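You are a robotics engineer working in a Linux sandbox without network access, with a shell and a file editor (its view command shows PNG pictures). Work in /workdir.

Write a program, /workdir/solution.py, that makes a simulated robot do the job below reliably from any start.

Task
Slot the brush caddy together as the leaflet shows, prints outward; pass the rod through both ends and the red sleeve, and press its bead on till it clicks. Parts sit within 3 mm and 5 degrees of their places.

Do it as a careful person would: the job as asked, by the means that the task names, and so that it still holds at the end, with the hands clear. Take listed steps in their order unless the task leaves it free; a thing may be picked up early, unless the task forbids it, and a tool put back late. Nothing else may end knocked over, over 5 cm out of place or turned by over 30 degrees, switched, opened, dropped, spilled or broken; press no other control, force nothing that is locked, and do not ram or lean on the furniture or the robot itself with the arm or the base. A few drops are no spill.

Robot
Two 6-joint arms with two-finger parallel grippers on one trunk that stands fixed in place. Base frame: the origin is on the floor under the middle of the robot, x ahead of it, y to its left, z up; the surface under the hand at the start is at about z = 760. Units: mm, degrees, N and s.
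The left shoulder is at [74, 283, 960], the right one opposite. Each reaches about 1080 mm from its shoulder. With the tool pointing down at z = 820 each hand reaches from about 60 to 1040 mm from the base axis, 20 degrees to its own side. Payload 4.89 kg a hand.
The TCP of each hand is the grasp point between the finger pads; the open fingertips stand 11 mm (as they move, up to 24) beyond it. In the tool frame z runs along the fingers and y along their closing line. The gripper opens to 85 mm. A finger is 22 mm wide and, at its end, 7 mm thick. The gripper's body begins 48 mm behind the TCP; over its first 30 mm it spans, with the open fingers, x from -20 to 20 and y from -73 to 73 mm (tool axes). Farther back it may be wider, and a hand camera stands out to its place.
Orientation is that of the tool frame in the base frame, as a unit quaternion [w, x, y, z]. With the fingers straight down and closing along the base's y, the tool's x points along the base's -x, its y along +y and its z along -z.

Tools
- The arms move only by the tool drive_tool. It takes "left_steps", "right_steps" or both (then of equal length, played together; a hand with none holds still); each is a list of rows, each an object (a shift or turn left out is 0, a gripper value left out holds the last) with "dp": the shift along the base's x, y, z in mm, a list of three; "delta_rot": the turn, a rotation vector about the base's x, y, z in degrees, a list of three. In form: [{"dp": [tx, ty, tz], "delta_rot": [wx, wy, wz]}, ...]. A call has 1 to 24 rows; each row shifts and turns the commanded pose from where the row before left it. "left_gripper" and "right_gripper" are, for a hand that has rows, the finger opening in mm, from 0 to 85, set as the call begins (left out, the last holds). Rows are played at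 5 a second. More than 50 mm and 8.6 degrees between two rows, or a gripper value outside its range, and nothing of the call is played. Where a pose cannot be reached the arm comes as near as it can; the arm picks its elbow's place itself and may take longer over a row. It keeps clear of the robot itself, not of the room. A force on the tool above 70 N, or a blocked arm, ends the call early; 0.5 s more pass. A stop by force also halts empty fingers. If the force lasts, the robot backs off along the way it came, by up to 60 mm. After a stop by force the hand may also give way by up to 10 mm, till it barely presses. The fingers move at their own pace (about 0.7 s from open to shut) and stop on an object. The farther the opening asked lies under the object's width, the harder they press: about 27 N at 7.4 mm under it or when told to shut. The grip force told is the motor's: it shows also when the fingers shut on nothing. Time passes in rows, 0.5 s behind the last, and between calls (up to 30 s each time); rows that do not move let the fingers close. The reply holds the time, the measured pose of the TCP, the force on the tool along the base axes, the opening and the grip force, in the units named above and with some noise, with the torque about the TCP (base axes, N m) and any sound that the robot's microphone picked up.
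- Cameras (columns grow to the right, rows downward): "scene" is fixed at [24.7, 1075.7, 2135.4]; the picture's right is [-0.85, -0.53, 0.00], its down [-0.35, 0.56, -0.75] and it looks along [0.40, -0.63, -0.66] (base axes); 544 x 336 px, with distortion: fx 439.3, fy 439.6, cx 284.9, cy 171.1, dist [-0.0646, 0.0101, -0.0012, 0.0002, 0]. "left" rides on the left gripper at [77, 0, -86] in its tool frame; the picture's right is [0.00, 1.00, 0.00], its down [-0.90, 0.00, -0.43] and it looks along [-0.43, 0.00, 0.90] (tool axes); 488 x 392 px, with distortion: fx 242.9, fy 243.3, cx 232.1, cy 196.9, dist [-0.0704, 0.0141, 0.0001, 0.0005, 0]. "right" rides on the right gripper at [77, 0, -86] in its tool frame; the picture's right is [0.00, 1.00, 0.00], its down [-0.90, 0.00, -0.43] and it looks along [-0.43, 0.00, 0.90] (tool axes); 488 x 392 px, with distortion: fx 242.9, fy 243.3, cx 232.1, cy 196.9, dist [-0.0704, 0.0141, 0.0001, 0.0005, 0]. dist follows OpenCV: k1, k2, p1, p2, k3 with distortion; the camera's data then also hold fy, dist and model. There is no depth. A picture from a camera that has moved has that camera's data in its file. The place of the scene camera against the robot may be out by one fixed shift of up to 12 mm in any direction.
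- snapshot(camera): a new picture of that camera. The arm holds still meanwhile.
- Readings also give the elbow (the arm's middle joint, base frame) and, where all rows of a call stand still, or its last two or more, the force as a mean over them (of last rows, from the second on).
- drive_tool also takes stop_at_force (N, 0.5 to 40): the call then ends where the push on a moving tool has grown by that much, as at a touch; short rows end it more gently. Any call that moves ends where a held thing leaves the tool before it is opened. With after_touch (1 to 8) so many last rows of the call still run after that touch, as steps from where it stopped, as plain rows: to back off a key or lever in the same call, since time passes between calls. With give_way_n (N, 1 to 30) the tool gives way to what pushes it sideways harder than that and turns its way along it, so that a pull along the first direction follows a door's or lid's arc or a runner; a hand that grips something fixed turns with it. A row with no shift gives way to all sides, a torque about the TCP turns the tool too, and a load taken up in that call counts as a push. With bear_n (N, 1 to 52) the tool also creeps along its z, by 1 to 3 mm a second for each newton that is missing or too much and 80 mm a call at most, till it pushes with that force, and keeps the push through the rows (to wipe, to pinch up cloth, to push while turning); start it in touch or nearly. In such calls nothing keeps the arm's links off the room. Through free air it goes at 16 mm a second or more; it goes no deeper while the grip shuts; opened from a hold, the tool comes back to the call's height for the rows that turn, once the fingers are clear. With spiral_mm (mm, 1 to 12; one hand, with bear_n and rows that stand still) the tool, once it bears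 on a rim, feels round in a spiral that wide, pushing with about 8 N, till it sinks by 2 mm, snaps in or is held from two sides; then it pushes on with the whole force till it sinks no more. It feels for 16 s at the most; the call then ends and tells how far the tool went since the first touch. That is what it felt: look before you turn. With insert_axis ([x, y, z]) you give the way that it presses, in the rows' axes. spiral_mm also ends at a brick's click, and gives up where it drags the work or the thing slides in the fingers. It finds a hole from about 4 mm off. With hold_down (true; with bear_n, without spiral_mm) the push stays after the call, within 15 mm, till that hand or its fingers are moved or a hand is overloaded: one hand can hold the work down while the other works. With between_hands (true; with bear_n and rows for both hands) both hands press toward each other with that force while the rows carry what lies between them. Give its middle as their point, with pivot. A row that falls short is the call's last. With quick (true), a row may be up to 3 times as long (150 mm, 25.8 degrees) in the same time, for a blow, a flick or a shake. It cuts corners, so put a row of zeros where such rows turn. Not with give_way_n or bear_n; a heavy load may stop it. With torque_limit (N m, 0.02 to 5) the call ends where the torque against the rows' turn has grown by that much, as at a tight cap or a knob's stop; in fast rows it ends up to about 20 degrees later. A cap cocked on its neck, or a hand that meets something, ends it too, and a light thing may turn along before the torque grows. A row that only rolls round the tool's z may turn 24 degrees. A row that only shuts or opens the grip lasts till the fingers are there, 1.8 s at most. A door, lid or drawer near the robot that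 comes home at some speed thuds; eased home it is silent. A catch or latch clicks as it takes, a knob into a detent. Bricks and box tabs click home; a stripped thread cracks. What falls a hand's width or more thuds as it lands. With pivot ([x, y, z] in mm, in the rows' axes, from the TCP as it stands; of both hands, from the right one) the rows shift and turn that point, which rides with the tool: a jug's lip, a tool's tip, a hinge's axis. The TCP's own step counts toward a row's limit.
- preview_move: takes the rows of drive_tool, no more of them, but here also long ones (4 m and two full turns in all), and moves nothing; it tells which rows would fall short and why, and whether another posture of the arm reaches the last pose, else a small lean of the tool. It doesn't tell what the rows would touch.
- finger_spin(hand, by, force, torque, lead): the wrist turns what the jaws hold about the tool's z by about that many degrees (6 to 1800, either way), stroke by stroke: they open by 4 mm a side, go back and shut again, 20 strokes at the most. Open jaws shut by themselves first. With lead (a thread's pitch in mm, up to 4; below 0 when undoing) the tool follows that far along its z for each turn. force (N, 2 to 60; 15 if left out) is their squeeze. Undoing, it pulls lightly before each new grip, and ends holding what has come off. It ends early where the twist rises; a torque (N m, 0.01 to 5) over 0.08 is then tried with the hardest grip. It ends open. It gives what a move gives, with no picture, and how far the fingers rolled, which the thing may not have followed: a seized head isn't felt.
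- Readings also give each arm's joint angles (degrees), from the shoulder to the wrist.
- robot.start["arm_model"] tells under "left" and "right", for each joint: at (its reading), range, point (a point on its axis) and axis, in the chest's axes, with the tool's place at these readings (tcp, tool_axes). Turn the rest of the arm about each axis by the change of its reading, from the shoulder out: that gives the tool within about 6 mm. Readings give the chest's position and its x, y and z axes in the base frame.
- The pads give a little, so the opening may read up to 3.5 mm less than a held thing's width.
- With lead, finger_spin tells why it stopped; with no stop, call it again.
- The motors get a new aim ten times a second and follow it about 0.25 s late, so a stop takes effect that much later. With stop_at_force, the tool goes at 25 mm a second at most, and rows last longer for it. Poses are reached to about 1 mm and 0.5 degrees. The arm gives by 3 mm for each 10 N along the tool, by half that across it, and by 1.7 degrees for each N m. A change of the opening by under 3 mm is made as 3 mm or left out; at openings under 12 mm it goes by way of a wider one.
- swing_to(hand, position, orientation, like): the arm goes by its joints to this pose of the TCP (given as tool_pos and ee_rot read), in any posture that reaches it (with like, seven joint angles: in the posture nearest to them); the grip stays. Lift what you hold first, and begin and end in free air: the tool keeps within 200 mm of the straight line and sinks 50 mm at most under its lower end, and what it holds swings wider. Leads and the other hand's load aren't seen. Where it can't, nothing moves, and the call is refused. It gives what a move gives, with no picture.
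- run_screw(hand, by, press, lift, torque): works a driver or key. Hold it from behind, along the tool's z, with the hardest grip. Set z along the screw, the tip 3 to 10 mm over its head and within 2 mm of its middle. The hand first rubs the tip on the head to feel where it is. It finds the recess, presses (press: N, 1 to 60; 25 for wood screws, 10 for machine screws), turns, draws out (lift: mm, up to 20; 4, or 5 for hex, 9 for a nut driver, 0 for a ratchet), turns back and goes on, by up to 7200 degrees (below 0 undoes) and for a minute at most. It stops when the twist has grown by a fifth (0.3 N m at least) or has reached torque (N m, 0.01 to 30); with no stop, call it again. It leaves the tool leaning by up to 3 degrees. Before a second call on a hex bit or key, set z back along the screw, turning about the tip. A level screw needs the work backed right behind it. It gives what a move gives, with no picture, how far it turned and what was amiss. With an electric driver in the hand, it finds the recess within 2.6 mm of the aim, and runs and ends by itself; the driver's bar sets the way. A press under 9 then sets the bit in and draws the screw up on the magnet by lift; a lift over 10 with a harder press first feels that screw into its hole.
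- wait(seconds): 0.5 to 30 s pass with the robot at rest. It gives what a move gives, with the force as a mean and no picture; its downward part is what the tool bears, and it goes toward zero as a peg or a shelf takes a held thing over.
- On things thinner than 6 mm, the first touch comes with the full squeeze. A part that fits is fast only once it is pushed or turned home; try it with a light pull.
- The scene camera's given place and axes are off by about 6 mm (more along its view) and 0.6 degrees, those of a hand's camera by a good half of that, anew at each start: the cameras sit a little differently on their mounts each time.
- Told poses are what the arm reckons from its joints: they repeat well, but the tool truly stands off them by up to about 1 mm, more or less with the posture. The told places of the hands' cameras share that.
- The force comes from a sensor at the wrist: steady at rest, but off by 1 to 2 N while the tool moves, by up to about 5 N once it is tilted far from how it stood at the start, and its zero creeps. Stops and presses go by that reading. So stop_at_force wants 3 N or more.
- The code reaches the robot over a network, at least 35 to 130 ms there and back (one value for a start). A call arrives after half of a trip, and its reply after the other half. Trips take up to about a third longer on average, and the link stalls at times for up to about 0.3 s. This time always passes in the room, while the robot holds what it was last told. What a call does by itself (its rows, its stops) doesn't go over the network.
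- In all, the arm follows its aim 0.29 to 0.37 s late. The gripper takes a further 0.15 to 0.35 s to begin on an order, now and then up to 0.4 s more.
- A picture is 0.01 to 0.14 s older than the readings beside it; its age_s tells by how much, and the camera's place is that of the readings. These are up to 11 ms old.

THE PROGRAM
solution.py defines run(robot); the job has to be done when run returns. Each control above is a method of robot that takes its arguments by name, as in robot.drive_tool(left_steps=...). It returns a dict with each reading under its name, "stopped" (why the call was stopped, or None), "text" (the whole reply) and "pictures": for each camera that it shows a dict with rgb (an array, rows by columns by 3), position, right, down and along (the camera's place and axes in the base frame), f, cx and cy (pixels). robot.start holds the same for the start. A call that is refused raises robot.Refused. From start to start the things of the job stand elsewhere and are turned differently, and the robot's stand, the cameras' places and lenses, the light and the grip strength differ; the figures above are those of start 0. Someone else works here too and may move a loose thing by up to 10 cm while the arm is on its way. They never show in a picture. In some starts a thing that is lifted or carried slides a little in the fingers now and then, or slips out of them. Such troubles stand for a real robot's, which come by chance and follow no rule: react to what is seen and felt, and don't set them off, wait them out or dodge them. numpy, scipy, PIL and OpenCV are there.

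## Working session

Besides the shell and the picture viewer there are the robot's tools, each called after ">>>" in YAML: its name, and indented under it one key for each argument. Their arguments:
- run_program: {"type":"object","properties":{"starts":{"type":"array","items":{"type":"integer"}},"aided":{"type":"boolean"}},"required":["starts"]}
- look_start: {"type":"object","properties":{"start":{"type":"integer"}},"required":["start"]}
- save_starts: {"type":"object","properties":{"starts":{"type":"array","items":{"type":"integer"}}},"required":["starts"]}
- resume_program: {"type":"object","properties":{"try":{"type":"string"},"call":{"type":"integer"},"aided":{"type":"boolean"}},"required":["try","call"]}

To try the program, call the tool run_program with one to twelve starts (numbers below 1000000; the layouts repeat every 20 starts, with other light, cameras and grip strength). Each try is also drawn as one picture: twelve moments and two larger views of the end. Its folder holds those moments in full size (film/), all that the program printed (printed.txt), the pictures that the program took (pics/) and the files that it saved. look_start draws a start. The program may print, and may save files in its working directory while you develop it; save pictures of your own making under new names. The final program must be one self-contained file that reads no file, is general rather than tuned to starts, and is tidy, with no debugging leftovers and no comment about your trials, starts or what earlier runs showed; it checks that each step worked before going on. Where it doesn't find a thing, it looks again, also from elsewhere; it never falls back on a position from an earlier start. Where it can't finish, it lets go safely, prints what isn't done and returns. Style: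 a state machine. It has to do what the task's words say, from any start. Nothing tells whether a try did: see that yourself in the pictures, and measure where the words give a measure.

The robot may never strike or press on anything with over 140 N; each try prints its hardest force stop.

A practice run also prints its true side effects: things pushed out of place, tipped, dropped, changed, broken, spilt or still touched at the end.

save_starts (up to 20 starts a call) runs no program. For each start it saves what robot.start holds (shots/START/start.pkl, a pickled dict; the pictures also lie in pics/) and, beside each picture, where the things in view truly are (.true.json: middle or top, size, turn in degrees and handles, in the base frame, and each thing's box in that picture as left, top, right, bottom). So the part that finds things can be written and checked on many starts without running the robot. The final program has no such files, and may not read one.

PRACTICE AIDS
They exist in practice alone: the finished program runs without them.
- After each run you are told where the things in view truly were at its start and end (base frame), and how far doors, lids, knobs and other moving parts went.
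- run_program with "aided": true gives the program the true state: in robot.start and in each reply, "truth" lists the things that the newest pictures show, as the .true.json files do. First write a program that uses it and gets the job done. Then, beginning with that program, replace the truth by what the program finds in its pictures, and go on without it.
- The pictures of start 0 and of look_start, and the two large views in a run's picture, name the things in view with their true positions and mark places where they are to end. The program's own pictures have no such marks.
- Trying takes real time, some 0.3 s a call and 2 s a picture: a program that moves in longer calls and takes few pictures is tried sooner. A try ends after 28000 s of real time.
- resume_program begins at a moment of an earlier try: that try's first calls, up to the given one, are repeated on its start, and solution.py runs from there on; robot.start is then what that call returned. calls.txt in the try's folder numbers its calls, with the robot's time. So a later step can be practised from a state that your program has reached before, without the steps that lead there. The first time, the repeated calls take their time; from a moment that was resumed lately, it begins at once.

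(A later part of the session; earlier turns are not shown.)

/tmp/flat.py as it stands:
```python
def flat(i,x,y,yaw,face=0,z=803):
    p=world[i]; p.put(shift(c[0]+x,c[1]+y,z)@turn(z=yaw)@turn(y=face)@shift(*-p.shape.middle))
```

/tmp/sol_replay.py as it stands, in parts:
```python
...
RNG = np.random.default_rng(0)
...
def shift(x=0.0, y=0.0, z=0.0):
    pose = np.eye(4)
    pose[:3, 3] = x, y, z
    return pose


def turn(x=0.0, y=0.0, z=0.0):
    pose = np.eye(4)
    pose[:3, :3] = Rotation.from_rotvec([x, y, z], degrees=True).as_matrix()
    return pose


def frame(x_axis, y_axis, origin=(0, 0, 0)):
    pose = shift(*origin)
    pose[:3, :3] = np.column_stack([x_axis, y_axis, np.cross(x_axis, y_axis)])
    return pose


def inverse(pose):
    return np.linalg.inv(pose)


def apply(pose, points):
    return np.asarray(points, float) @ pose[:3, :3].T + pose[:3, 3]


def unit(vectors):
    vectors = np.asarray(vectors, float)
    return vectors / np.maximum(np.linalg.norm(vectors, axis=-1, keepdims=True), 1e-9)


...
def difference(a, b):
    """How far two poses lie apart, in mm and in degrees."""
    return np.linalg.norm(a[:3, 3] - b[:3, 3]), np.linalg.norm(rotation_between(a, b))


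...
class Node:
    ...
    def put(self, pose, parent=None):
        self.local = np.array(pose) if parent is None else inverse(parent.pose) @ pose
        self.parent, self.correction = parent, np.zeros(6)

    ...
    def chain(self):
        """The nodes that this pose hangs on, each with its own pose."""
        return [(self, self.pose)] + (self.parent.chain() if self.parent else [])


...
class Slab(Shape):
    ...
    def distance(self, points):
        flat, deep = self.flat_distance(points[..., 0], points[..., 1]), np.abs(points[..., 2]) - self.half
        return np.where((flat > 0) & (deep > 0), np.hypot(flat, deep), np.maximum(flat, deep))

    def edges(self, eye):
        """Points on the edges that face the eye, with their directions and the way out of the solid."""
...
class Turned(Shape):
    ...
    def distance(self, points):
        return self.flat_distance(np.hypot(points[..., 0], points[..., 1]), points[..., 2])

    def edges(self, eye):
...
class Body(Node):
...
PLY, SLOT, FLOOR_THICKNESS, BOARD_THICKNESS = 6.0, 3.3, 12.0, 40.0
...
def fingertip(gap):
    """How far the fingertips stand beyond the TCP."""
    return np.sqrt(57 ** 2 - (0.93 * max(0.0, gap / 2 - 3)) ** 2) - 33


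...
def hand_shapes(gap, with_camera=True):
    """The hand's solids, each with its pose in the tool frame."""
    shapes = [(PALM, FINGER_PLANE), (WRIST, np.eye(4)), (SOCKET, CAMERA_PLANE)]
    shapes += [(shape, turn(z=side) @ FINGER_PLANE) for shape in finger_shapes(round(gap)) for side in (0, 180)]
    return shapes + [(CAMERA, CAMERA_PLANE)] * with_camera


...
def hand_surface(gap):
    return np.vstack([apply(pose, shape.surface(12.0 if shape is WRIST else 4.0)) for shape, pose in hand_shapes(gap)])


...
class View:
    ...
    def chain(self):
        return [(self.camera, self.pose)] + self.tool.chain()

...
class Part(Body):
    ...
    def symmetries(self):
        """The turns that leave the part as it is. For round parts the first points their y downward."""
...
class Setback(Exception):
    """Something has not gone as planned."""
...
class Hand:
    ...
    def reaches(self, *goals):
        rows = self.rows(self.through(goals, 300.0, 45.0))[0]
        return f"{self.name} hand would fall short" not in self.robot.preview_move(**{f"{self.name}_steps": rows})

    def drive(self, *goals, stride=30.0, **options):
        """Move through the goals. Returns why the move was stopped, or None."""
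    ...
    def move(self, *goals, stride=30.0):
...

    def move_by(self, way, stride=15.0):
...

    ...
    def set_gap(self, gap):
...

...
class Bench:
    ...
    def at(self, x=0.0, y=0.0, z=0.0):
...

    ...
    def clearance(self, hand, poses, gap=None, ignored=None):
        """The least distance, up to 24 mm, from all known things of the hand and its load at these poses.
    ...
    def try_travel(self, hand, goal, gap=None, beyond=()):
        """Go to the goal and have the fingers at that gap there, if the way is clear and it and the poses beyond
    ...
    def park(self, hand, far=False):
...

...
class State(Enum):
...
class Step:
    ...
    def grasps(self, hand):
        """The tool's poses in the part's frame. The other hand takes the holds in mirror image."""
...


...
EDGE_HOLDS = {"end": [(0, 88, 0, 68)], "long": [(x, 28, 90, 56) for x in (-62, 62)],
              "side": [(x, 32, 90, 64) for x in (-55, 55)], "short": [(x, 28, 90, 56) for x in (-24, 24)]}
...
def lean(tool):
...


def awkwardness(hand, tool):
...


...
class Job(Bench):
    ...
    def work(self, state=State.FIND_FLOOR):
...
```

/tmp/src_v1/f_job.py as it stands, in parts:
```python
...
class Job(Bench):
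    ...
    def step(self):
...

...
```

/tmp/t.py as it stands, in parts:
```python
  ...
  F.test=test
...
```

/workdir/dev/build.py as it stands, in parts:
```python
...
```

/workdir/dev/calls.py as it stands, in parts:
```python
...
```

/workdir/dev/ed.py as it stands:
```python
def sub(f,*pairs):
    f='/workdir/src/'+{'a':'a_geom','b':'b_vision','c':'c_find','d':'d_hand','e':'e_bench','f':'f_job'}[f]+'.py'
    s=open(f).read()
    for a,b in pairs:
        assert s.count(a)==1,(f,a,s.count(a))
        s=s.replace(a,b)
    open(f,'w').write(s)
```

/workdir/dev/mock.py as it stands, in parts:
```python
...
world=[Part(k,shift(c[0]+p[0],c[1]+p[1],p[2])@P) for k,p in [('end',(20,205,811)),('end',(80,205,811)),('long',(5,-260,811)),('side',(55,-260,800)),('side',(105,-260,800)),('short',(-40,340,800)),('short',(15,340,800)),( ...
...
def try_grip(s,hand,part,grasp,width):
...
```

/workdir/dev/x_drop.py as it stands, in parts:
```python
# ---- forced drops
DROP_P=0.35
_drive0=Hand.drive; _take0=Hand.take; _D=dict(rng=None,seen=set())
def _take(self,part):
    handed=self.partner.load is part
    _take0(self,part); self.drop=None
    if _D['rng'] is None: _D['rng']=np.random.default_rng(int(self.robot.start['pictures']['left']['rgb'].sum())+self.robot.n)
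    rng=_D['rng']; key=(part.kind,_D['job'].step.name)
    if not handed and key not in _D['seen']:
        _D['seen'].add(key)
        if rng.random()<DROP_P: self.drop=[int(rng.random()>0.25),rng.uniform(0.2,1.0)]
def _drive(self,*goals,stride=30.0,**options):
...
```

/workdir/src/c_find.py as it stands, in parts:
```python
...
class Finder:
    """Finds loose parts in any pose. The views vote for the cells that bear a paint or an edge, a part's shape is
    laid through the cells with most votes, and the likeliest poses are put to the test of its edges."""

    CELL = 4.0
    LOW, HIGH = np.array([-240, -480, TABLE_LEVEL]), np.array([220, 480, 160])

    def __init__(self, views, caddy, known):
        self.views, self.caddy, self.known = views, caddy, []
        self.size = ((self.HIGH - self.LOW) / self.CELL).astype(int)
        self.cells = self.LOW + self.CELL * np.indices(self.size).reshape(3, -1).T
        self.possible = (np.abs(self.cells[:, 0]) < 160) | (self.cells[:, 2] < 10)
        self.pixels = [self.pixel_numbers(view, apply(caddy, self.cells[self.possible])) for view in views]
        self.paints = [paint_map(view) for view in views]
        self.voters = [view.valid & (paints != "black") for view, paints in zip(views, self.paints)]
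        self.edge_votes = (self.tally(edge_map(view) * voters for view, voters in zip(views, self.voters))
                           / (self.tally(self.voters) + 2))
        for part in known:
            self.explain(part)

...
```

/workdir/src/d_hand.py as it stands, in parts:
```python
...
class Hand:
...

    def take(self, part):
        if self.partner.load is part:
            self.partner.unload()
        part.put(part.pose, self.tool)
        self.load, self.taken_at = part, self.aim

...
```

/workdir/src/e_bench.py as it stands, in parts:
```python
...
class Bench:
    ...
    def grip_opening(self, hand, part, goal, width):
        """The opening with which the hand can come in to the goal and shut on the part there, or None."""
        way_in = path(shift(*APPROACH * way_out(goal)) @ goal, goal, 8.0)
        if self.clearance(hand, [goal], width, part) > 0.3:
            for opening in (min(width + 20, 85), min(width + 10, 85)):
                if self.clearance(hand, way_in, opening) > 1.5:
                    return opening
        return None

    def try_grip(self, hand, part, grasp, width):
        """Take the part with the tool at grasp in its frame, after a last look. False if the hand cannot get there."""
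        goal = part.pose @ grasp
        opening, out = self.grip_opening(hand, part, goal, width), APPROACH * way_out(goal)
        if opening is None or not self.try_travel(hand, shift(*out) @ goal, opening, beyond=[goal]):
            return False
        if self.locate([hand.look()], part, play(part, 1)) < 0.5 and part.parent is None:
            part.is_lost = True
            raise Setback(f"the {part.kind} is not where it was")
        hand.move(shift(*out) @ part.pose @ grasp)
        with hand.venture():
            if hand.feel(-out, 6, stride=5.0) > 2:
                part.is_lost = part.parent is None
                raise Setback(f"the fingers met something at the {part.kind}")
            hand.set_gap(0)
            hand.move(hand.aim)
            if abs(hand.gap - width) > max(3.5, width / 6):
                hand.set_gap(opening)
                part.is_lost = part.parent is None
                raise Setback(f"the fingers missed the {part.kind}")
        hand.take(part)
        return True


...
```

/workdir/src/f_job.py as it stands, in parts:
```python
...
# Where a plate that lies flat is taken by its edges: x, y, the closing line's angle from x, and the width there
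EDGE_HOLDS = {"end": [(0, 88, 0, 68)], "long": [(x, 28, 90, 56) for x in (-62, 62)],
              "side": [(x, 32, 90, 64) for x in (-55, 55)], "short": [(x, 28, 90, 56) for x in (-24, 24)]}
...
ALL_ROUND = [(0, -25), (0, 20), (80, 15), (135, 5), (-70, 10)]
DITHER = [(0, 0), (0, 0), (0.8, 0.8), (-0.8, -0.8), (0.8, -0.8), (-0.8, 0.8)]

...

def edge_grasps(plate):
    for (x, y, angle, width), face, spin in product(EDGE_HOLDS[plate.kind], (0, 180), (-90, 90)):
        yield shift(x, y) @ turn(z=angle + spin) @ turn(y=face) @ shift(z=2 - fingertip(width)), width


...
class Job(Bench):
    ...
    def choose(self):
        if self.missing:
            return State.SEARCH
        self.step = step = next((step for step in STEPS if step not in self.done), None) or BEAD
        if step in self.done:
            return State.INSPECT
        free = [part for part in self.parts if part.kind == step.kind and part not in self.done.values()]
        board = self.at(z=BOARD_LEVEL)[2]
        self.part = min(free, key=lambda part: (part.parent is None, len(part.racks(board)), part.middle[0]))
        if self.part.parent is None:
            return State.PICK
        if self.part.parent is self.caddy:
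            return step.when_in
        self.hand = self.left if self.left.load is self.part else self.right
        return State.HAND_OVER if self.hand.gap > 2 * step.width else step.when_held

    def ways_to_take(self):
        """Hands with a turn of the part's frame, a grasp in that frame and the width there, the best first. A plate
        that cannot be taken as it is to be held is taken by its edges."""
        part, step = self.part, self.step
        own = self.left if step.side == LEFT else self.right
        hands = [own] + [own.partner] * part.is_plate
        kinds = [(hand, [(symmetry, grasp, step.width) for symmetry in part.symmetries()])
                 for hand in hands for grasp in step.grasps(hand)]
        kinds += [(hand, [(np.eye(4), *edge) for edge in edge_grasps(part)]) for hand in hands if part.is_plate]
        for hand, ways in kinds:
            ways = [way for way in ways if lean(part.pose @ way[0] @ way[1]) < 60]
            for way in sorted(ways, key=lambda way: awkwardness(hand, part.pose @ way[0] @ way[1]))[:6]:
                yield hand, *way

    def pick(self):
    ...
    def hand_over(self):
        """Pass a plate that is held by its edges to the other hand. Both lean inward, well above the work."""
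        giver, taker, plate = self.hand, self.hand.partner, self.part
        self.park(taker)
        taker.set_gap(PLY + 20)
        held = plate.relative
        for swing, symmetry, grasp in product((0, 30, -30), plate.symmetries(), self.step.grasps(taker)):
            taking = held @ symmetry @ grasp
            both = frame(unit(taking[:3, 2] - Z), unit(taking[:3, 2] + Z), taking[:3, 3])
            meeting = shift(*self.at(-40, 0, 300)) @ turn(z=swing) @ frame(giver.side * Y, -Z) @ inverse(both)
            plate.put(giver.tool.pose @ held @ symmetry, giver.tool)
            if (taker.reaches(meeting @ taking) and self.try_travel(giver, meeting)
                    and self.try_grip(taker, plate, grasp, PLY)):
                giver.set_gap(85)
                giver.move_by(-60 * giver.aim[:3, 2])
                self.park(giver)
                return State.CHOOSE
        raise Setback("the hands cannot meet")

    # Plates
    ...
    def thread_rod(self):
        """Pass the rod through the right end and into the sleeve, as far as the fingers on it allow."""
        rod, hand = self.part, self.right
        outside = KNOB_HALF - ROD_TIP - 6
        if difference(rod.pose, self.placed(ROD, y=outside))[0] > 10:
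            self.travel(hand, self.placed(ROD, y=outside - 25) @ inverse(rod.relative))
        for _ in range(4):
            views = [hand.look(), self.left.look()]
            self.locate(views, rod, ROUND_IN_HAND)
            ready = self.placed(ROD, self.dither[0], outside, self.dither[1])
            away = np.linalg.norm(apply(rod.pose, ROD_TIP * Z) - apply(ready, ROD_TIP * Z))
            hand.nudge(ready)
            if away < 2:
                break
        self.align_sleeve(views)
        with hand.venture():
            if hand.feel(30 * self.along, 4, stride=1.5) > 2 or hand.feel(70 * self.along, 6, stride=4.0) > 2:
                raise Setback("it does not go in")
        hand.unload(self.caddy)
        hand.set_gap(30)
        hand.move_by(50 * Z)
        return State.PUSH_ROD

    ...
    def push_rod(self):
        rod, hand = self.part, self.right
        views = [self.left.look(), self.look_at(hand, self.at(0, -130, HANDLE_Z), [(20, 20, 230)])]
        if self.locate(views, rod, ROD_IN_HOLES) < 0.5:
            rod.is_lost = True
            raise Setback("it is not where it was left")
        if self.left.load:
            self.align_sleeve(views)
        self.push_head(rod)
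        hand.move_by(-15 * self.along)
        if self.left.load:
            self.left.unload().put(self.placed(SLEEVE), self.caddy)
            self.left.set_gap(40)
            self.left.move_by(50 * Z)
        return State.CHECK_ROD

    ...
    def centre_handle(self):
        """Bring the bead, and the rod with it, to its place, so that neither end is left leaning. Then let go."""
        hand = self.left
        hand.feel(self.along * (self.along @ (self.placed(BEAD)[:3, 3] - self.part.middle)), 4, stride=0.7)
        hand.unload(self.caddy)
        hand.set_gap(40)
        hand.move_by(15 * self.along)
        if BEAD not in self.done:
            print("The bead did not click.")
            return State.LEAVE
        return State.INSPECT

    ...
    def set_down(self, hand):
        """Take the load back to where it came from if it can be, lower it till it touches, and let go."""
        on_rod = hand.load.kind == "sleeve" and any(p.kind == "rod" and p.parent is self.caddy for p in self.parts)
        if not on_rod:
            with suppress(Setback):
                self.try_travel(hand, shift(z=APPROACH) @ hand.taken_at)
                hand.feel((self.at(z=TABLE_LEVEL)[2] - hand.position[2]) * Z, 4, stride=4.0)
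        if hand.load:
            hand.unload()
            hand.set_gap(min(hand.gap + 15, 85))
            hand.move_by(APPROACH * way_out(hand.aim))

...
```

```bash
cd /workdir; grep -i -B3 -A3 "slip\|left the tool" runs/004_start0/printed.txt | cut -c1-250 | head -30; for s in 0 2; do python dev/calls.py 013_start$s 328 360 | tail -8 | cut -c1-200; done; grep -il "slip" runs/*/film/* 2>/dev/null; for f in runs/013*/printed.txt; do echo $f; tail -2 $f | cut -c1-150; done
```

```text
left go [580. 360. 886.] err [ 0.  -0.2 -0.3] [-0.32  0.32 -0.08] F [0.2, 0.3, -0.2] gap 5.9 26.1 t 48.0 [-8.4, 13.7, 0.0, 114.9, 128.3, 89.8, -98.5]
left go [580. 360. 976.] err [ 0.1  0.1 -0.2] [ 0.    0.16 -0.  ] F [0.6, 0.5, -0.5] gap 5.9 25.6 t 49.4 [-8.4, 6.9, 0.0, 107.8, 114.4, 89.8, -98.5]
left go [ 580.  360. 1080.] err [0.2 0.1 0.2] [-0.   -0.16  0.  ] F [0.6, -0.1, 0.1] gap 5.9 25.5 t 50.7 [-8.4, 2.7, 0.0, 96.4, 98.8, 89.8, -98.5]
STOP stopped in row 12 (left hand): the held thing left the tool; the commanded pose is now the measured one
left go [ 640.   60. 1080.] err [-0.1  0.4  0.2] [0.23 0.   0.  ] F [0.5, 0.3, 0.2] gap 0.0 21.9 t 53.8 [20.6, 24.8, 0.0, 68.7, 93.5, 90.2, 20.6]
right go [ 640.    30.2 1091.4] err [ 0.1 -0.1 -0.2] [-0.24  0.11 -0.04] F [1.8, 0.3, -0.6] gap 85.1 0.0 t 57.2 [12.4, 21.8, 0.0, 87.9, 124.0, 41.7, -71.0]
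right go [ 560. -200. 1120.] err [-0.5 -0.1 -0.1] [ 0.23 -0.46  0.11] F [0.3, 0.1, -0.3] gap 85.1 0.0 t 60.7 [9.5, 4.8, 0.0, 88.6, 93.9, 89.8, 9.4]
328 r 9 [ 60.  -99.9 139.9] {} t 505.8 [660.1, -379.6, 1212.0] F [0.7, -0.1, -0.5] gap 0.0 19.3 
329 l 1 [0. 0. 0.] {'left_gripper': 85} t 507.8 [565.1, 224.4, 902.9] F [0.8, 0.4, -0.3] gap 84.8 0.1 
331 l 16 [ -5.8  -1.9 110.6] {} t 511.9 [559.6, 223.1, 1013.6] F [0.2, -0.6, -0.1] gap 84.8 0.1 
334 l 14 [-53.9 101.  -38.3] {} t 515.8 [505.4, 323.8, 975.1] F [0.3, -0.1, 0.6] gap 84.8 0.1 
337 l 13 [93.3 -3.7 96.8] {} t 519.4 [598.5, 320.0, 1072.1] F [0.4, 0.1, -0.2] gap 84.8 0.0 
341 l 1 [0. 0. 0.] {'left_gripper': 0} t 486.5 [514.7, 174.6, 842.5] F [-1.3, 0.7, 1.2] gap 30.0 31.3 
342 l 1 [0. 0. 0.] {} t 487.3 [514.7, 174.6, 842.5] F [-0.5, 0.4, 0.5] gap 30.0 31.1 
343 l 2 [ 0.  0. 60.] {} t 488.4 [515.3, 175.3, 902.2] F [0.2, -0.1, -0.4] gap 22.0 30.4 
345 r 9 [  59.5 -100.4  139.9] {} t 491.1 [607.6, -430.0, 1211.0] F [-0.3, -0.5, -0.5] gap 0.0 24.4 
346 l 1 [0. 0. 0.] {'left_gripper': 85} t 492.9 [515.2, 175.3, 903.1] F [-0.1, 0.1, -0.2] gap 85.3 0.0 
348 l 16 [ -6.6   0.8 113.1] {} t 496.9 [508.9, 175.7, 1015.8] F [-0.9, -0.8, 0.5] gap 85.3 0.1 
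351 l 14 [-51.8 101.8 -39.2] {} t 500.7 [456.7, 277.0, 977.0] F [-0.6, 0.0, -1.4] gap 85.3 0.0 
354 l 12 [93.5 -7.3 95.3] {} t 504.0 [549.9, 270.1, 1072.0] F [-0.7, 0.0, -0.5] gap 85.3 0.1 
runs/017_start19/film/06_220s.png
runs/013_start0/printed.txt
SETBACK in take_bead the fingers missed the bead [-54.25 204.38  30.99] [ -19.32 -300.01  260.07]
END #337 t=519 cpu=36
runs/013_start10/printed.txt
9 17.1 [ 0.2 15.6  1.5] -205.0
END #362 t=523 cpu=37
runs/013_start13/printed.txt
8 18.8 [-1.  17.4  1.3] -204.2
END #384 t=585 cpu=40
runs/013_start17/printed.txt
SETBACK in carry the left hand has no clear way [ 79.78 205.05 173.67] [ -21.49 -300.34  259.72]
END #80 t=98 cpu=7
runs/013_start2/printed.txt
SETBACK in take_bead the fingers missed the bead [-54.44 204.53  31.3 ] [ -21.04 -300.35  259.49]
END #354 t=504 cpu=38
runs/013_start3/printed.txt
SETBACK in offer_bead the right hand did not get there: stopped in row 19 (right hand): the force on the tool passed its limit at 70 N (the readings a
END #343 t=489 cpu=38
runs/013_start4/printed.txt
13 119.9 [-0.7 11.   4.1] -103.9
END #370 t=563 cpu=38
runs/013_start5/printed.txt
11 64.4 [-0.6 15.8  1.6] -155.3
END #364 t=536 cpu=37
runs/013_start6/printed.txt
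11 18.2 [ 0.6 16.3  1.8] -202.9
END #373 t=527 cpu=39
runs/013_start7/printed.txt
9 117.6 [-1.  16.3  1.3] -104.5
END #375 t=548 cpu=40
runs/013_start8/printed.txt
10 66.3 [ 0.4 18.6  3.4] -155.6
END #360 t=531 cpu=37
runs/013_start9/printed.txt
13 119.6 [-0.2 14.8  3.5] -103.5
END #372 t=539 cpu=39
```

```bash
cd /workdir; PYTHONPATH=dev python - <<'E'
from ed import sub
sub('c',('''    LOW, HIGH = np.array([-240, -480, TABLE_LEVEL]), np.array([220, 480, 160])
''','''    LOW, HIGH = np.array([-244, -500, TABLE_LEVEL - CELL]), np.array([248, 500, 164])
'''),
('''        self.possible = (np.abs(self.cells[:, 0]) < 160) | (self.cells[:, 2] < 10)
''','''        inside = np.pad(np.ones(self.size - 2, bool), 1).ravel()
        self.possible = inside & ((np.abs(self.cells[:, 0]) < 160) | (self.cells[:, 2] < 10))
'''))
sub('d',('''    def take(self, part):
''','''    def loosen(self):
        self.set_gap(min(self.gap + 18, 85))

    def take(self, part):
'''))
sub('e',('''        if self.clearance(hand, [goal], width, part) > 0.3:
''','''        if self.clearance(hand, [goal], width, part) > -1.5:
'''),
('''            hand.set_gap(0)
            hand.move(hand.aim)
''','''            hand.set_gap(0)
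            hand.drive(hand.aim)
'''))
sub('f',('''EDGE_HOLDS = {"end": [(0, 88, 0, 68)],''','''EDGE_HOLDS = {"end": [(0, 88, 0, 71)],'''),
('''    for (x, y, angle, width), face, spin in product(EDGE_HOLDS[plate.kind], (0, 180), (-90, 90)):
        yield shift(x, y) @ turn(z=angle + spin) @ turn(y=face) @ shift(z=2 - fingertip(width)), width
''','''    """Grasps, each with its width, that come at a face of the plate and take it by two edges."""
    for depth, (x, y, angle, width), face, spin in product((8, 4), EDGE_HOLDS[plate.kind], (0, 180), (-90, 90)):
        yield shift(x, y) @ turn(z=angle + spin) @ turn(y=face) @ shift(z=depth - fingertip(width)), width


def face_grasps(plate):
    """Grasps, each with its width, that come at any edge of the plate and take it by its faces."""
    shape = plate.shape
    half = shape.high - shape.middle
    for across, angle, slant, spin in product((0, -0.55, 0.55), range(0, 360, 90), (0, -35, 35), (0, 180)):
        inward, sideways = turn(z=angle)[:3, :2].T
        tips = shape.middle - inward * (half - 20) + sideways * across * half
        if shape.distance(tips - 8 * inward) < -2.9:
            yield shift(*tips) @ turn(z=angle + slant) @ frame(Y, Z) @ turn(z=spin) @ shift(z=-fingertip(PLY)), PLY
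'''),
('''        return State.HAND_OVER if self.hand.gap > 2 * step.width else step.when_held
''','''        held = inverse(self.part.relative)
        if self.part.is_plate and min(max(difference(held, grasp)) for grasp in step.grasps(self.hand)) > 14:
            return State.HAND_OVER
        return step.when_held
'''),
('''        that cannot be taken as it is to be held is taken by its edges."""
''','''        that cannot be taken as it is to be held is taken in any other way."""
'''),
('''        kinds = [(hand, [(symmetry, grasp, step.width) for symmetry in part.symmetries()])
                 for hand in hands for grasp in step.grasps(hand)]
        kinds += [(hand, [(np.eye(4), *edge) for edge in edge_grasps(part)]) for hand in hands if part.is_plate]
        for hand, ways in kinds:
            ways = [way for way in ways if lean(part.pose @ way[0] @ way[1]) < 60]
            for way in sorted(ways, key=lambda way: awkwardness(hand, part.pose @ way[0] @ way[1]))[:6]:
                yield hand, *way
''','''        groups = [(hand, [(symmetry, grasp, step.width) for symmetry in part.symmetries()])
                  for hand in hands for grasp in step.grasps(hand)]
        groups += [(hand, [(np.eye(4), *way) for way in chain(edge_grasps(part), face_grasps(part))])
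                   for hand in hands if part.is_plate]
        for hand, ways in groups:
            tools = [part.pose @ symmetry @ grasp for symmetry, grasp, _ in ways]
            costs = [awkwardness(hand, tool) + self.setbacks[step] * RNG.uniform(0, 3) for tool in tools]
            yield from ((hand, *ways[i]) for i in np.argsort(np.round(costs), kind="stable") if lean(tools[i]) < 60)
'''),
('''        """Pass a plate that is held by its edges to the other hand. Both lean inward, well above the work."""
        giver, taker, plate = self.hand, self.hand.partner, self.part
        self.park(taker)
        taker.set_gap(PLY + 20)
        held = plate.relative
        for swing, symmetry, grasp in product((0, 30, -30), plate.symmetries(), self.step.grasps(taker)):
            taking = held @ symmetry @ grasp
            both = frame(unit(taking[:3, 2] - Z), unit(taking[:3, 2] + Z), taking[:3, 3])
            meeting = shift(*self.at(-40, 0, 300)) @ turn(z=swing) @ frame(giver.side * Y, -Z) @ inverse(both)
            plate.put(giver.tool.pose @ held @ symmetry, giver.tool)
            if (taker.reaches(meeting @ taking) and self.try_travel(giver, meeting)
                    and self.try_grip(taker, plate, grasp, PLY)):
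                giver.set_gap(85)
                giver.move_by(-60 * giver.aim[:3, 2])
                self.park(giver)
                return State.CHOOSE
        raise Setback("the hands cannot meet")
''','''        """Pass a plate to the other hand, which takes it as it is to be held or else, to pass it back, by its edges.
        Both hands lean inward, well above the work."""
        giver, taker, plate = self.hand, self.hand.partner, self.part
        self.park(taker)
        held = plate.relative
        ways = [(symmetry, grasp, PLY) for symmetry in plate.symmetries() for grasp in self.step.grasps(taker)]
        by_edges = [(np.eye(4), *way) for way in edge_grasps(plate)]
        for swing, (symmetry, grasp, width) in chain(product(SWINGS, ways), product(SWINGS, by_edges)):
            taking = held @ symmetry @ grasp
            if abs(taking[2, 2]) > 0.6 or hands_apart(giver.gap, taking, min(width + 20, 85)) < 4:
                continue
            both = frame(unit(taking[:3, 2] - Z), unit(taking[:3, 2] + Z), taking[:3, 3])
            meeting = shift(*self.at(-40, 0, 300)) @ turn(z=swing) @ frame(giver.side * Y, -Z) @ inverse(both)
            plate.put(giver.tool.pose @ held @ symmetry, giver.tool)
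            if (taker.reaches(meeting @ taking) and self.try_travel(giver, meeting)
                    and self.try_grip(taker, plate, grasp, width)):
                giver.loosen()
                giver.move_by(-60 * giver.aim[:3, 2])
                self.park(giver)
                return State.CHOOSE
        raise Setback("the hands cannot meet")
'''),
('''DITHER = [''','''SWINGS = [0, 30, -30, 60, -60]
DITHER = ['''),
('''def edge_grasps(plate):''','''def hands_apart(gap, other, other_gap):
    """The distance between a hand and another one at that pose in its tool frame."""
    points = apply(other, hand_surface(round(other_gap)))
    return min(Body(shape, pose).distance(points).min() for shape, pose in hand_shapes(gap))


def edge_grasps(plate):'''),
('''            self.left.set_gap(40)
''','''            self.left.loosen()
'''),
('''        hand.set_gap(30)
''','''        hand.loosen()
'''),
('''        hand.set_gap(40)
        hand.move_by(15''','''        hand.loosen()
        hand.move_by(15'''),
('''            hand.set_gap(min(hand.gap + 15, 85))
''','''            hand.loosen()
'''),
)
E
cat >> /tmp/flat.py <<'E'
def stand(i,x,y,yaw,roll=180,lean=0,z=800):
    p=world[i]; T=turn(z=yaw)@turn(x=90-lean)@turn(z=roll)@shift(*-p.shape.middle)
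    p.put(shift(c[0]+x,c[1]+y,z-apply(T,p.points)[:,2].min())@T)
E
(OMP_NUM_THREADS=1 python dev/mock.py 520 -30 "exec(open('/tmp/flat.py').read())" "VERB=0" "stand(0,-60,150,20,90);stand(2,0,-150,10,180);stand(3,-11,-290,90);stand(5,-76,165,140);stand(6,60,280,10,90)" 2>&1 | grep -v "no view" | tail -50) & 
(OMP_NUM_THREADS=1 python dev/mock.py 620 20 "exec(open('/tmp/flat.py').read())" "VERB=0" "flat(1,-200,-30,0,180,763);stand(4,-190,230,80,180,20,760);flat(6,-100,-150,45,0);stand(2,-100,20,90,180,-30)" 2>&1 | grep -v "no view" | tail -50 > /tmp/m2.txt); wait; echo; cat /tmp/m2.txt
```

```text
     grip left 6.0 [-0. -0.  0. 20.] [-20. 165. 112.]
     grip right 6.0 [ 45.  -0.   0. -90.] [-40.   0. 300.]
     grip left 6.0 [  0.  -0.   0. -90.] [ 80. 205. 131.]
     grip right 6.0 [  6. -35.   0.  10.] [ -14. -152.   55.]
     grip left 56 [-45.   0.   0.  35.] [-40.  -0. 300.]
     grip right 6.0 [45. -0.  0. -0.] [-40.   0. 300.]
     grip right 6.0 [-0.  0.  0. 90.] [ -11. -290.   56.]
     grip left 64 [-45.   0.   0.  -0.] [-40.  -0. 300.]
     grip right 6.0 [ 45.  -0.   0. 180.] [-40.  -0. 300.]
     grip right 6.0 [  0.  -0.   0. -90.] [ 105. -260.   48.]
     grip left 6.0 [ -0.   0.   0. -40.] [-59. 150.  48.]
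     grip right 56 [ 45.   0.  -0. 180.] [-40.  -0. 300.]
     grip left 6.0 [-45.  -0.   0.  -0.] [-40.  -0. 300.]
     grip left 6.0 [-0.  0.  0. 10.] [ 60. 280.  74.]
     grip right 6.0 [45. -0.  0. 90.] [-40.  -0. 300.]
     grip left 6.0 [-38.  -0.   0. -90.] [ 70. 369.  51.]
     grip left 22 [-25.  -0.   0. -90.] [ -48. -225.   23.]
     grip right 10 [30. -0.  0. 90.] [-100. -284.   23.]
     grip left 22 [ -0.  -0.   0. -90.] [-55. 205.  34.]
The caddy is together.

     grip left 71 [ -0.   0.   0. -90.] [-200.   -9.  -38.]
     grip right 6.0 [  45.   -0.    0. -180.] [-40.   0. 300.]
     grip left 6.0 [ -0.   0.   0. -90.] [ 20. 205. 131.]
     grip right 6.0 [-0. 30.  0. 90.] [-81.  20.  51.]
     grip left 56 [-45.  -0.   0.   0.] [-40.  -0. 300.]
     grip right 6.0 [45. -0.  0. -0.] [-40.  -0. 300.]
     grip right 6.0 [ -3. -20.   0.  80.] [-202.  232.   13.]
     grip left 64 [-45.  -0.   0.   0.] [-40.  -0. 300.]
     grip right 6.0 [  45.   -0.    0. -180.] [-40.   0. 300.]
     grip right 6.0 [  0.   0.  -0. -90.] [  55. -260.   48.]
     grip left 56 [ 0.  0. -0. 45.] [ -83. -133.    6.]
     grip right 6.0 [ 45.   0.  -0. 180.] [-40.   0. 300.]
     grip left 6.0 [ -0.   0.   0. -90.] [-40. 362.  46.]
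     grip left 6.0 [-38.  -0.   0. -90.] [ 70. 369.  51.]
     grip left 22 [-25.  -0.   0. -90.] [ -48. -225.   23.]
     grip right 10 [30.  0. -0. 90.] [-101. -284.   23.]
     grip left 22 [  0.   0.  -0. -90.] [-55. 205.  34.]
The caddy is together.
```

```bash
cd /workdir; grep "\[search\]" runs/017_start19/log.txt runs/017_start9/log.txt | head -12; sed -i 's/if rng.random()<DROP_P:/if rng.random()<(DROP_P if part.is_plate else DROP_R):/; s/^DROP_P=0.35/DROP_P=0.0;DROP_R=1.0/' dev/x_drop.py; sed -n 195,200p runs/017_start19/calls.txt | cut -c1-150; OMP_NUM_THREADS=1 python /tmp/t.py 'runs/014*/det.pkl'
```

```text
runs/017_start19/log.txt:[search] left end #39 t=49 cpu=2
runs/017_start19/log.txt:[search] near side #196 t=293 cpu=59
runs/017_start19/log.txt:[search] near side #251 t=366 cpu=66
runs/017_start19/log.txt:[search] near side #305 t=442 cpu=74
runs/017_start19/log.txt:[search] near side #359 t=518 cpu=82
runs/017_start19/log.txt:[search] near side #413 t=594 cpu=89
runs/017_start9/log.txt:[search] left end #39 t=53 cpu=2
runs/017_start9/log.txt:[search] right end #133 t=207 cpu=42
runs/017_start9/log.txt:[search] right end #213 t=332 cpu=57
runs/017_start9/log.txt:[search] long divider #381 t=590 cpu=94
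runs/017_start9/log.txt:[search] left short divider #556 t=872 cpu=124
runs/017_start9/log.txt:[search] middle short divider #653 t=1026 cpu=139
195 292.0 s drive_tool
196 293.2 s drive_tool
197 293.4 s preview_move
198 296.9 s drive_tool
199 297.0 s preview_move
200 300.3 s drive_tool
4_start1/det 26s en1 0.74 1U|en1 0.77 1U|si2 0.75 0f|si2 0.84 0U|sh2 0.78 1U|sh2 0.80 1U|sh2 0.76 1U|sl1 0.79 0|ro1 0.78 2|be1 0.78 1|lo2 0.81 1U
_start12/det 34s en1 0.83 1U|en1 0.82 2f|si2 0.81 1U|si2 0.83 1U|sh2 0.82 1U|sh2 0.85 1U|sh3 0.88 1f|sl1 0.85 0|ro8 0.51 !|be8 0.49 !|lo3 0.86 0f
_start16/det 41s en1 0.77 1U|en1 0.75 1f|si2 0.72 1U|si9 0.77 1U|sh2 0.84 1U|sh2 0.83 1U|sh2 0.83 1U|sl2 0.70 1|ro8 0.65 2|be1 0.75 1|lo2 0.80 2f
4_start3/det 30s en1 0.74 1U|en1 0.74 2U|si2 0.77 0U|si2 0.82 1f|sh2 0.81 1U|sh2 0.80 1U|sh2 0.80 1U|sl1 0.74 1|ro8 0.61 1|be2 0.65 2|lo2 0.83 0U
4_start5/det 27s en1 0.73 1U|en1 0.74 1U|si2 0.82 1f|si2 0.76 1U|sh2 0.84 1f|sh2 0.81 1U|sh3 0.77 1U|sl1 0.76 1|ro1 0.70 2|be1 0.74 1|lo2 0.79 1U
4_start8/det 36s en1 0.78 1U|en2 0.81 1f|si2 0.88 0f|si2 0.86 1U|sh2 0.81 0U|sh2 0.81 0U|sh2 0.77 0U|sl1 0.83 1|ro1 0.78 1|be1 0.89 1|lo2 0.88 1f
```

```bash
cd /workdir; EXTRA=dev/x_drop.py python dev/build.py dev 017_start19 196
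```

```text
1893 lines
```

>>> resume_program:
  try: "017_start19"
  call: 196

```text
start 19: the program ran to its end; ended at 293 s after 0 calls; force stops 0; side effects: none; picture: runs/018_start19/film.png
truly, at the start (base frame, mm): berry end panel middle [600.0, 125.0, 878.0], turned -90.0 degrees; berry end panel middle [540.0, 125.0, 878.0], turned -90.0 degrees; long divider middle [525.0, -340.0, 833.0], turned -90.0 degrees; flower side panel middle [625.0, -340.0, 832.0], turned -90.0 degrees; flower side panel middle [575.0, -340.0, 832.0], turned -90.0 degrees; short divider middle [590.0, 260.0, 828.0], turned -90.0 degrees; short divider middle [535.0, 260.0, 828.0], turned -90.0 degrees; short divider middle [480.0, 260.0, 828.0], turned -90.0 degrees; handle sleeve middle [472.0, -340.0, 825.0], turned 5.0 degrees; handle rod middle [419.0, -336.0, 827.0], turned -180.0 degrees; handle bead middle [465.0, 122.0, 825.0], turned 91.0 degrees; drying box door middle [851.0, -326.0, 887.0], turned to 0.0 degrees (shut 0.0, open 110.0); drying box knob middle [844.0, -504.0, 840.0], turned to -35.0 degrees (shut -35.0, open 35.0); leaflet middle [980.0, -365.0, 1133.0], turned -90.0 degrees; drying box plug middle [770.0, -698.0, 920.0], turned -180.0 degrees; caddy floor middle [520.0, -80.0, 806.0], turned -90.0 degrees
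truly, at the end (base frame, mm): berry end panel middle [520.0, -165.0, 879.0], turned 0.0 degrees; berry end panel middle [520.0, 5.0, 879.0], turned 180.0 degrees; flower side panel middle [625.0, -340.0, 832.0], turned -90.0 degrees; flower side panel middle [508.0, -370.0, 832.0], turned 89.0 degrees; short divider middle [590.0, 260.0, 828.0], turned -90.0 degrees; short divider middle [535.0, 260.0, 828.0], turned -90.0 degrees; short divider middle [480.0, 260.0, 828.0], turned -90.0 degrees; handle sleeve middle [472.0, -340.0, 825.0], turned -15.0 degrees; handle rod middle [419.0, -336.0, 827.0], turned -180.0 degrees; handle bead middle [465.0, 122.0, 825.0], turned 91.0 degrees; caddy floor middle [520.0, -80.0, 806.0], turned -90.0 degrees; caddy work board middle [520.0, -80.0, 793.0], turned -90.0 degrees; drying box door middle [851.0, -326.0, 887.0], turned to 0.0 degrees (shut 0.0, open 110.0); mixing cup middle [782.0, 258.0, 795.0], turned -90.0 degrees; sponge middle [800.0, -55.0, 776.0]; paint cup middle [770.0, 350.0, 790.0], turned -90.0 degrees
truly, parts that move: drying box door turns from 0 (shut) to 110 (open) degrees: 0 at the start, 0 to 0 on the way, 0 at the end; drying box knob turns from -35 (shut) to 35 (open) degrees: -35 at the start, -35 to -35 on the way, -35 at the end
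Traceback (most recent call last):
  File "solution.py", line 1857, in run
    job,state=Job(r),State.FIND_FLOOR
              ~~~^^^
  File "solution.py", line 1362, in __init__
    super().__init__(robot)
    ~~~~~~~~~~~~~~~~^^^^^^^
  File "solution.py", line 1075, in __init__
    self.hands = self.left, self.right = Hand(robot, "left", 1), Hand(robot, "right", -1)
                                         ~~~~^^^^^^^^^^^^^^^^^^
  File "solution.py", line 907, in __init__
    self.told_mount = inverse(self.aim) @ camera_pose(robot.start["pictures"][name])
                                                      ~~~~~~~~~~~~~~~~~~~~~~~^^^^^^
KeyError: 'left'

END #0 t=0 cpu=1
```

```bash
cd /workdir; sed -i 's/job,state=Job(r),State.FIND_FLOOR/job,state=Job.__new__(Job) if DEV_STATE else Job(r),State.FIND_FLOOR/' dev/hook.py; sed -i "s/int(self.robot.start\['pictures'\]\['left'\]\['rgb'\].sum())+self.robot.n/int(abs(self.position).sum()*1000)+self.robot.n/" dev/x_drop.py; EXTRA=dev/x_drop.py python dev/build.py dev 017_start19 196
```

```text
1893 lines
```

>>> resume_program:
  try: "017_start19"
  call: 196

```text
start 19: the program ran to its end; ended at 936 s after 403 calls; force stops 0; side effects: none; picture: runs/019_start19/film.png
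truly, at the start (base frame, mm): berry end panel middle [600.0, 125.0, 878.0], turned -90.0 degrees; berry end panel middle [540.0, 125.0, 878.0], turned -90.0 degrees; long divider middle [525.0, -340.0, 833.0], turned -90.0 degrees; flower side panel middle [625.0, -340.0, 832.0], turned -90.0 degrees; flower side panel middle [575.0, -340.0, 832.0], turned -90.0 degrees; short divider middle [590.0, 260.0, 828.0], turned -90.0 degrees; short divider middle [535.0, 260.0, 828.0], turned -90.0 degrees; short divider middle [480.0, 260.0, 828.0], turned -90.0 degrees; handle sleeve middle [472.0, -340.0, 825.0], turned 5.0 degrees; handle rod middle [419.0, -336.0, 827.0], turned -180.0 degrees; handle bead middle [465.0, 122.0, 825.0], turned 91.0 degrees; drying box door middle [851.0, -326.0, 887.0], turned to 0.0 degrees (shut 0.0, open 110.0); drying box knob middle [844.0, -504.0, 840.0], turned to -35.0 degrees (shut -35.0, open 35.0); leaflet middle [980.0, -365.0, 1133.0], turned -90.0 degrees; drying box plug middle [770.0, -698.0, 920.0], turned -180.0 degrees; caddy floor middle [520.0, -80.0, 806.0], turned -90.0 degrees
truly, at the end (base frame, mm): berry end panel middle [520.0, -167.0, 879.0], turned 0.0 degrees; berry end panel middle [520.0, 5.0, 879.0], turned -180.0 degrees; long divider middle [520.0, -80.0, 834.0], turned -90.0 degrees; flower side panel middle [565.0, -81.0, 844.0], turned 90.0 degrees; flower side panel middle [475.0, -81.0, 844.0], turned -90.0 degrees; short divider middle [520.0, -122.0, 840.0], turned 0.0 degrees; short divider middle [520.0, -79.0, 840.0], turned 0.0 degrees; short divider middle [520.0, -38.0, 840.0], turned 0.0 degrees; handle sleeve middle [519.0, -79.0, 879.0], turned -5.0 degrees; handle rod middle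 [522.0, -184.0, 936.0], turned -8.0 degrees; handle bead middle [465.0, 122.0, 825.0], turned 91.0 degrees; drying box door middle [851.0, -326.0, 887.0], turned to 0.0 degrees (shut 0.0, open 110.0); caddy floor middle [520.0, -80.0, 806.0], turned -90.0 degrees; mixing cup middle [782.0, 258.0, 795.0], turned -90.0 degrees; caddy work board middle [520.0, -80.0, 793.0], turned -90.0 degrees; paint cup middle [770.0, 350.0, 790.0], turned -90.0 degrees
truly, parts that move: drying box door turns from 0 (shut) to 110 (open) degrees: 0 at the start, 0 to 0 on the way, 0 at the end; drying box knob turns from -35 (shut) to 35 (open) degrees: -35 at the start, -35 to -35 on the way, -35 at the end
DROP sleeve [ -49. -261.   27.] #455
DROP rod [-101. -254.   47.] #481
Setback in PICK (rod): the rod slipped out of the right hand
Setback in CHECK_ROD (rod): the rod is not in its place
Setback in PUSH_ROD (rod): the right hand met something on its way down
Setback in PUSH_ROD (rod): the right hand met something on its way down
Setback in PUSH_ROD (rod): the right hand met something on its way down
Setback in PUSH_ROD (rod): it is not where it was left
Not done: rod, bead
END #599 t=936 cpu=91
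```

```bash
cd /workdir; sed -n '/\[pick\] sleeve/,$p' runs/019_start19/log.txt | cut -c1-200; python dev/pics.py 019_start19 455 565 0.75 5
```

```text
[pick] sleeve #443 t=678 cpu=49
   feel #448 left [  -0.   -0. -105.] 10N left 0.6 F[0.9 1.1 0.8]
   L #450 sleeve d[-0.4  0.4 -1. ] r[0.1 0.2 0. ] 0.72  (M45 0.72/480 | M46 0.72/480)
   feel #452 left [ -0.  -0. -50.] 6N left 0.1 F[0.8 0.9 0.9]
!! DROP sleeve [ -49. -261.   27.] #455
[hold_sleeve] sleeve #460 t=709 cpu=50
   feel #463 left [-0. -0. -9.] 10N left -0.1 F[0.8 0.8 2. ]
   L #467 sleeve d[ 0.8 -5.3  4.2] r[-1.4  0.7  0. ] 0.42  (M47 0.23/382 0.44/263 | M48 0.28/373 0.61/264)
   feel #469 left [ -0.  -0. -36.] 4N left -0.3 F[1.1 0.7 0.6]
   L #471 sleeve d[ 0.3 -1.  -0.7] r[ 2.8 -0.7 -0. ] 0.28  (M49 0.12/155 0.31/254 | M50 0.16/176 0.35/243)
[pick] rod #472 t=728 cpu=55
   L #476 rod d[-0.5  1.1  0.6] r[-0.1  0.2  0. ] 0.83  (M51 0.83/511 | M52 0.83/511)
   feel #478 right [  0.   0. -50.] 6N left 0.3 F[0.8 0.  0.2]
!! DROP rod [-101. -254.   47.] #481
!! Setback in PICK (rod): the rod slipped out of the right hand
[search] rod #483 t=744 cpu=56
   #494 right hand would fall short: row 4, 5, 6 (row 4: the arm would meet the other arm; short by 79.0 mm and 35.0 degrees; no clear posture reaches the las
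   #495 right hand would fall short: row 6, 7, 8 (row 6: the arm would meet the other arm; short by 72.0 mm and 32.0 degrees; no clear posture reaches the las
   #496 right hand would fall short: row 5, 6 (row 5: the arm would meet the other arm; short by 11.0 mm and 4.0 degrees; another posture of the arm reaches t
   #497 right hand would fall short: row 7, 8 (row 7: the arm would meet the other arm; short by 47.0 mm and 21.0 degrees; another posture of the arm reaches 
   #498 right hand would fall short: row 3, 4, 5, 6, 7 (row 3: the arm would meet the other arm; short by 19.0 mm and 9.0 degrees; no clear posture reaches th
   #499 right hand would fall short: row 5, 6, 7, 8, 9 (row 5: the arm would meet the other arm; short by 58.0 mm and 29.0 degrees; no clear posture reaches t
   F rod 0.75 [ -94.2 -254.4   18. ] y [-0.08  0.    1.  ] z [-0.06  1.   -0.01]
[pick] rod #515 t=794 cpu=73
   L #520 rod d[-0.6  2.2  0.6] r[-0.8 -0.1  0. ] 0.85  (M53 0.86/506 | M54 0.86/506)
   feel #522 right [  0.   0. -50.] 6N left -0.2 F[0.7 0.2 0.5]
[thread_rod] rod #525 t=814 cpu=74
   L #529 rod d[-0.3 -0.4 -0.6] r[-0.1  0.3  0. ] 0.73  (M55 0.74/328 0.00/0 | M56 0.74/328 0.00/0)
   L #532 rod d[0.1 0.1 0. ] r[0.  0.1 0. ] 0.73  (M57 0.74/332 0.00/0 | M58 0.73/332 0.00/0)
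   L #533 sleeve d[  1.  -10.9  -0.2] r[-5.7 -0.4 -0. ] 0.34  (M59 0.00/0 0.15/120 | M60 0.00/0 0.33/135)
   feel #535 right [ 0.1 30.   0. ] 4N left 0.5 F[ 1.2 -0.7 -0.4]
   feel #536 right [ 0.2 70.   0. ] 6N left -0.1 F[ 1.1 -0.4 -0.9]
[push_rod] rod #538 t=834 cpu=77
   L #543 rod d[-0.4  1.9  6.5] r[4.5 6.3 0. ] 0.53  (M61 0.00/0 0.25/271 | M62 0.00/0 0.54/262)
   L #543 sleeve d[-0.4 -1.9  0.2] r[0.7 0.1 0. ] 0.49  (M63 0.18/103 0.63/157 | M64 0.24/89 0.63/154)
   feel #548 right [ -0.  -0. -45.] 10N left 1.0 F[-0.8 -1.5  2.6]
   feel #550 right [ 0.1 92.   0. ] 4N left 0.0 F[ 0.  -0.9 -0.5]
[check_rod] rod #553 t=864 cpu=80
   L #561 rod d[ 1.5 -2.5  0.1] r[ 1.1 -3.4 -0. ] 0.53  (M65 0.40/49 0.27/64 | M66 0.63/33 0.47/61)
!! Setback in CHECK_ROD (rod): the rod is not in its place
[push_rod] rod #561 t=876 cpu=82
   L #565 rod d[ 3.4  1.1 -1.9] r[-0.6  0.2  0. ] 0.58  (M67 0.64/29 0.37/76 | M68 0.59/22 0.59/81)
   feel #569 right [ -0.  -0. -45.] 10N left 11.2 F[ 0.7 -0.5  0.4]
!! Setback in PUSH_ROD (rod): the right hand met something on its way down
[push_rod] rod #570 t=890 cpu=84
   L #575 rod d[ 0.4  0.2 -0.8] r[-0.1  0.2  0. ] 0.53  (M69 0.61/22 0.50/81 | M70 0.63/22 0.50/78)
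   feel #579 right [ -0.  -0. -45.] 10N left 10.9 F[ 1.  -0.6 -0.4]
!! Setback in PUSH_ROD (rod): the right hand met something on its way down
[push_rod] rod #580 t=907 cpu=87
   L #585 rod d[ 0.5  0.6 -1. ] r[-0.3  0.2  0. ] 0.53  (M71 0.56/22 0.52/81 | M72 0.51/24 0.54/75)
   feel #589 right [ -0.  -0. -45.] 10N left 10.4 F[ 1.7 -0.3  1.3]
!! Setback in PUSH_ROD (rod): the right hand met something on its way down
[push_rod] rod #590 t=924 cpu=89
   L #595 rod d[ 0.1 -0.2  0. ] r[-0. -0.  0.] 0.44  (M73 0.69/22 0.36/79 | M74 0.09/29 0.33/95)
!! Setback in PUSH_ROD (rod): it is not where it was left
[leave] rod #595 t=929 cpu=91
!! Not done: rod, bead
!! END #599 t=936 cpu=91
```

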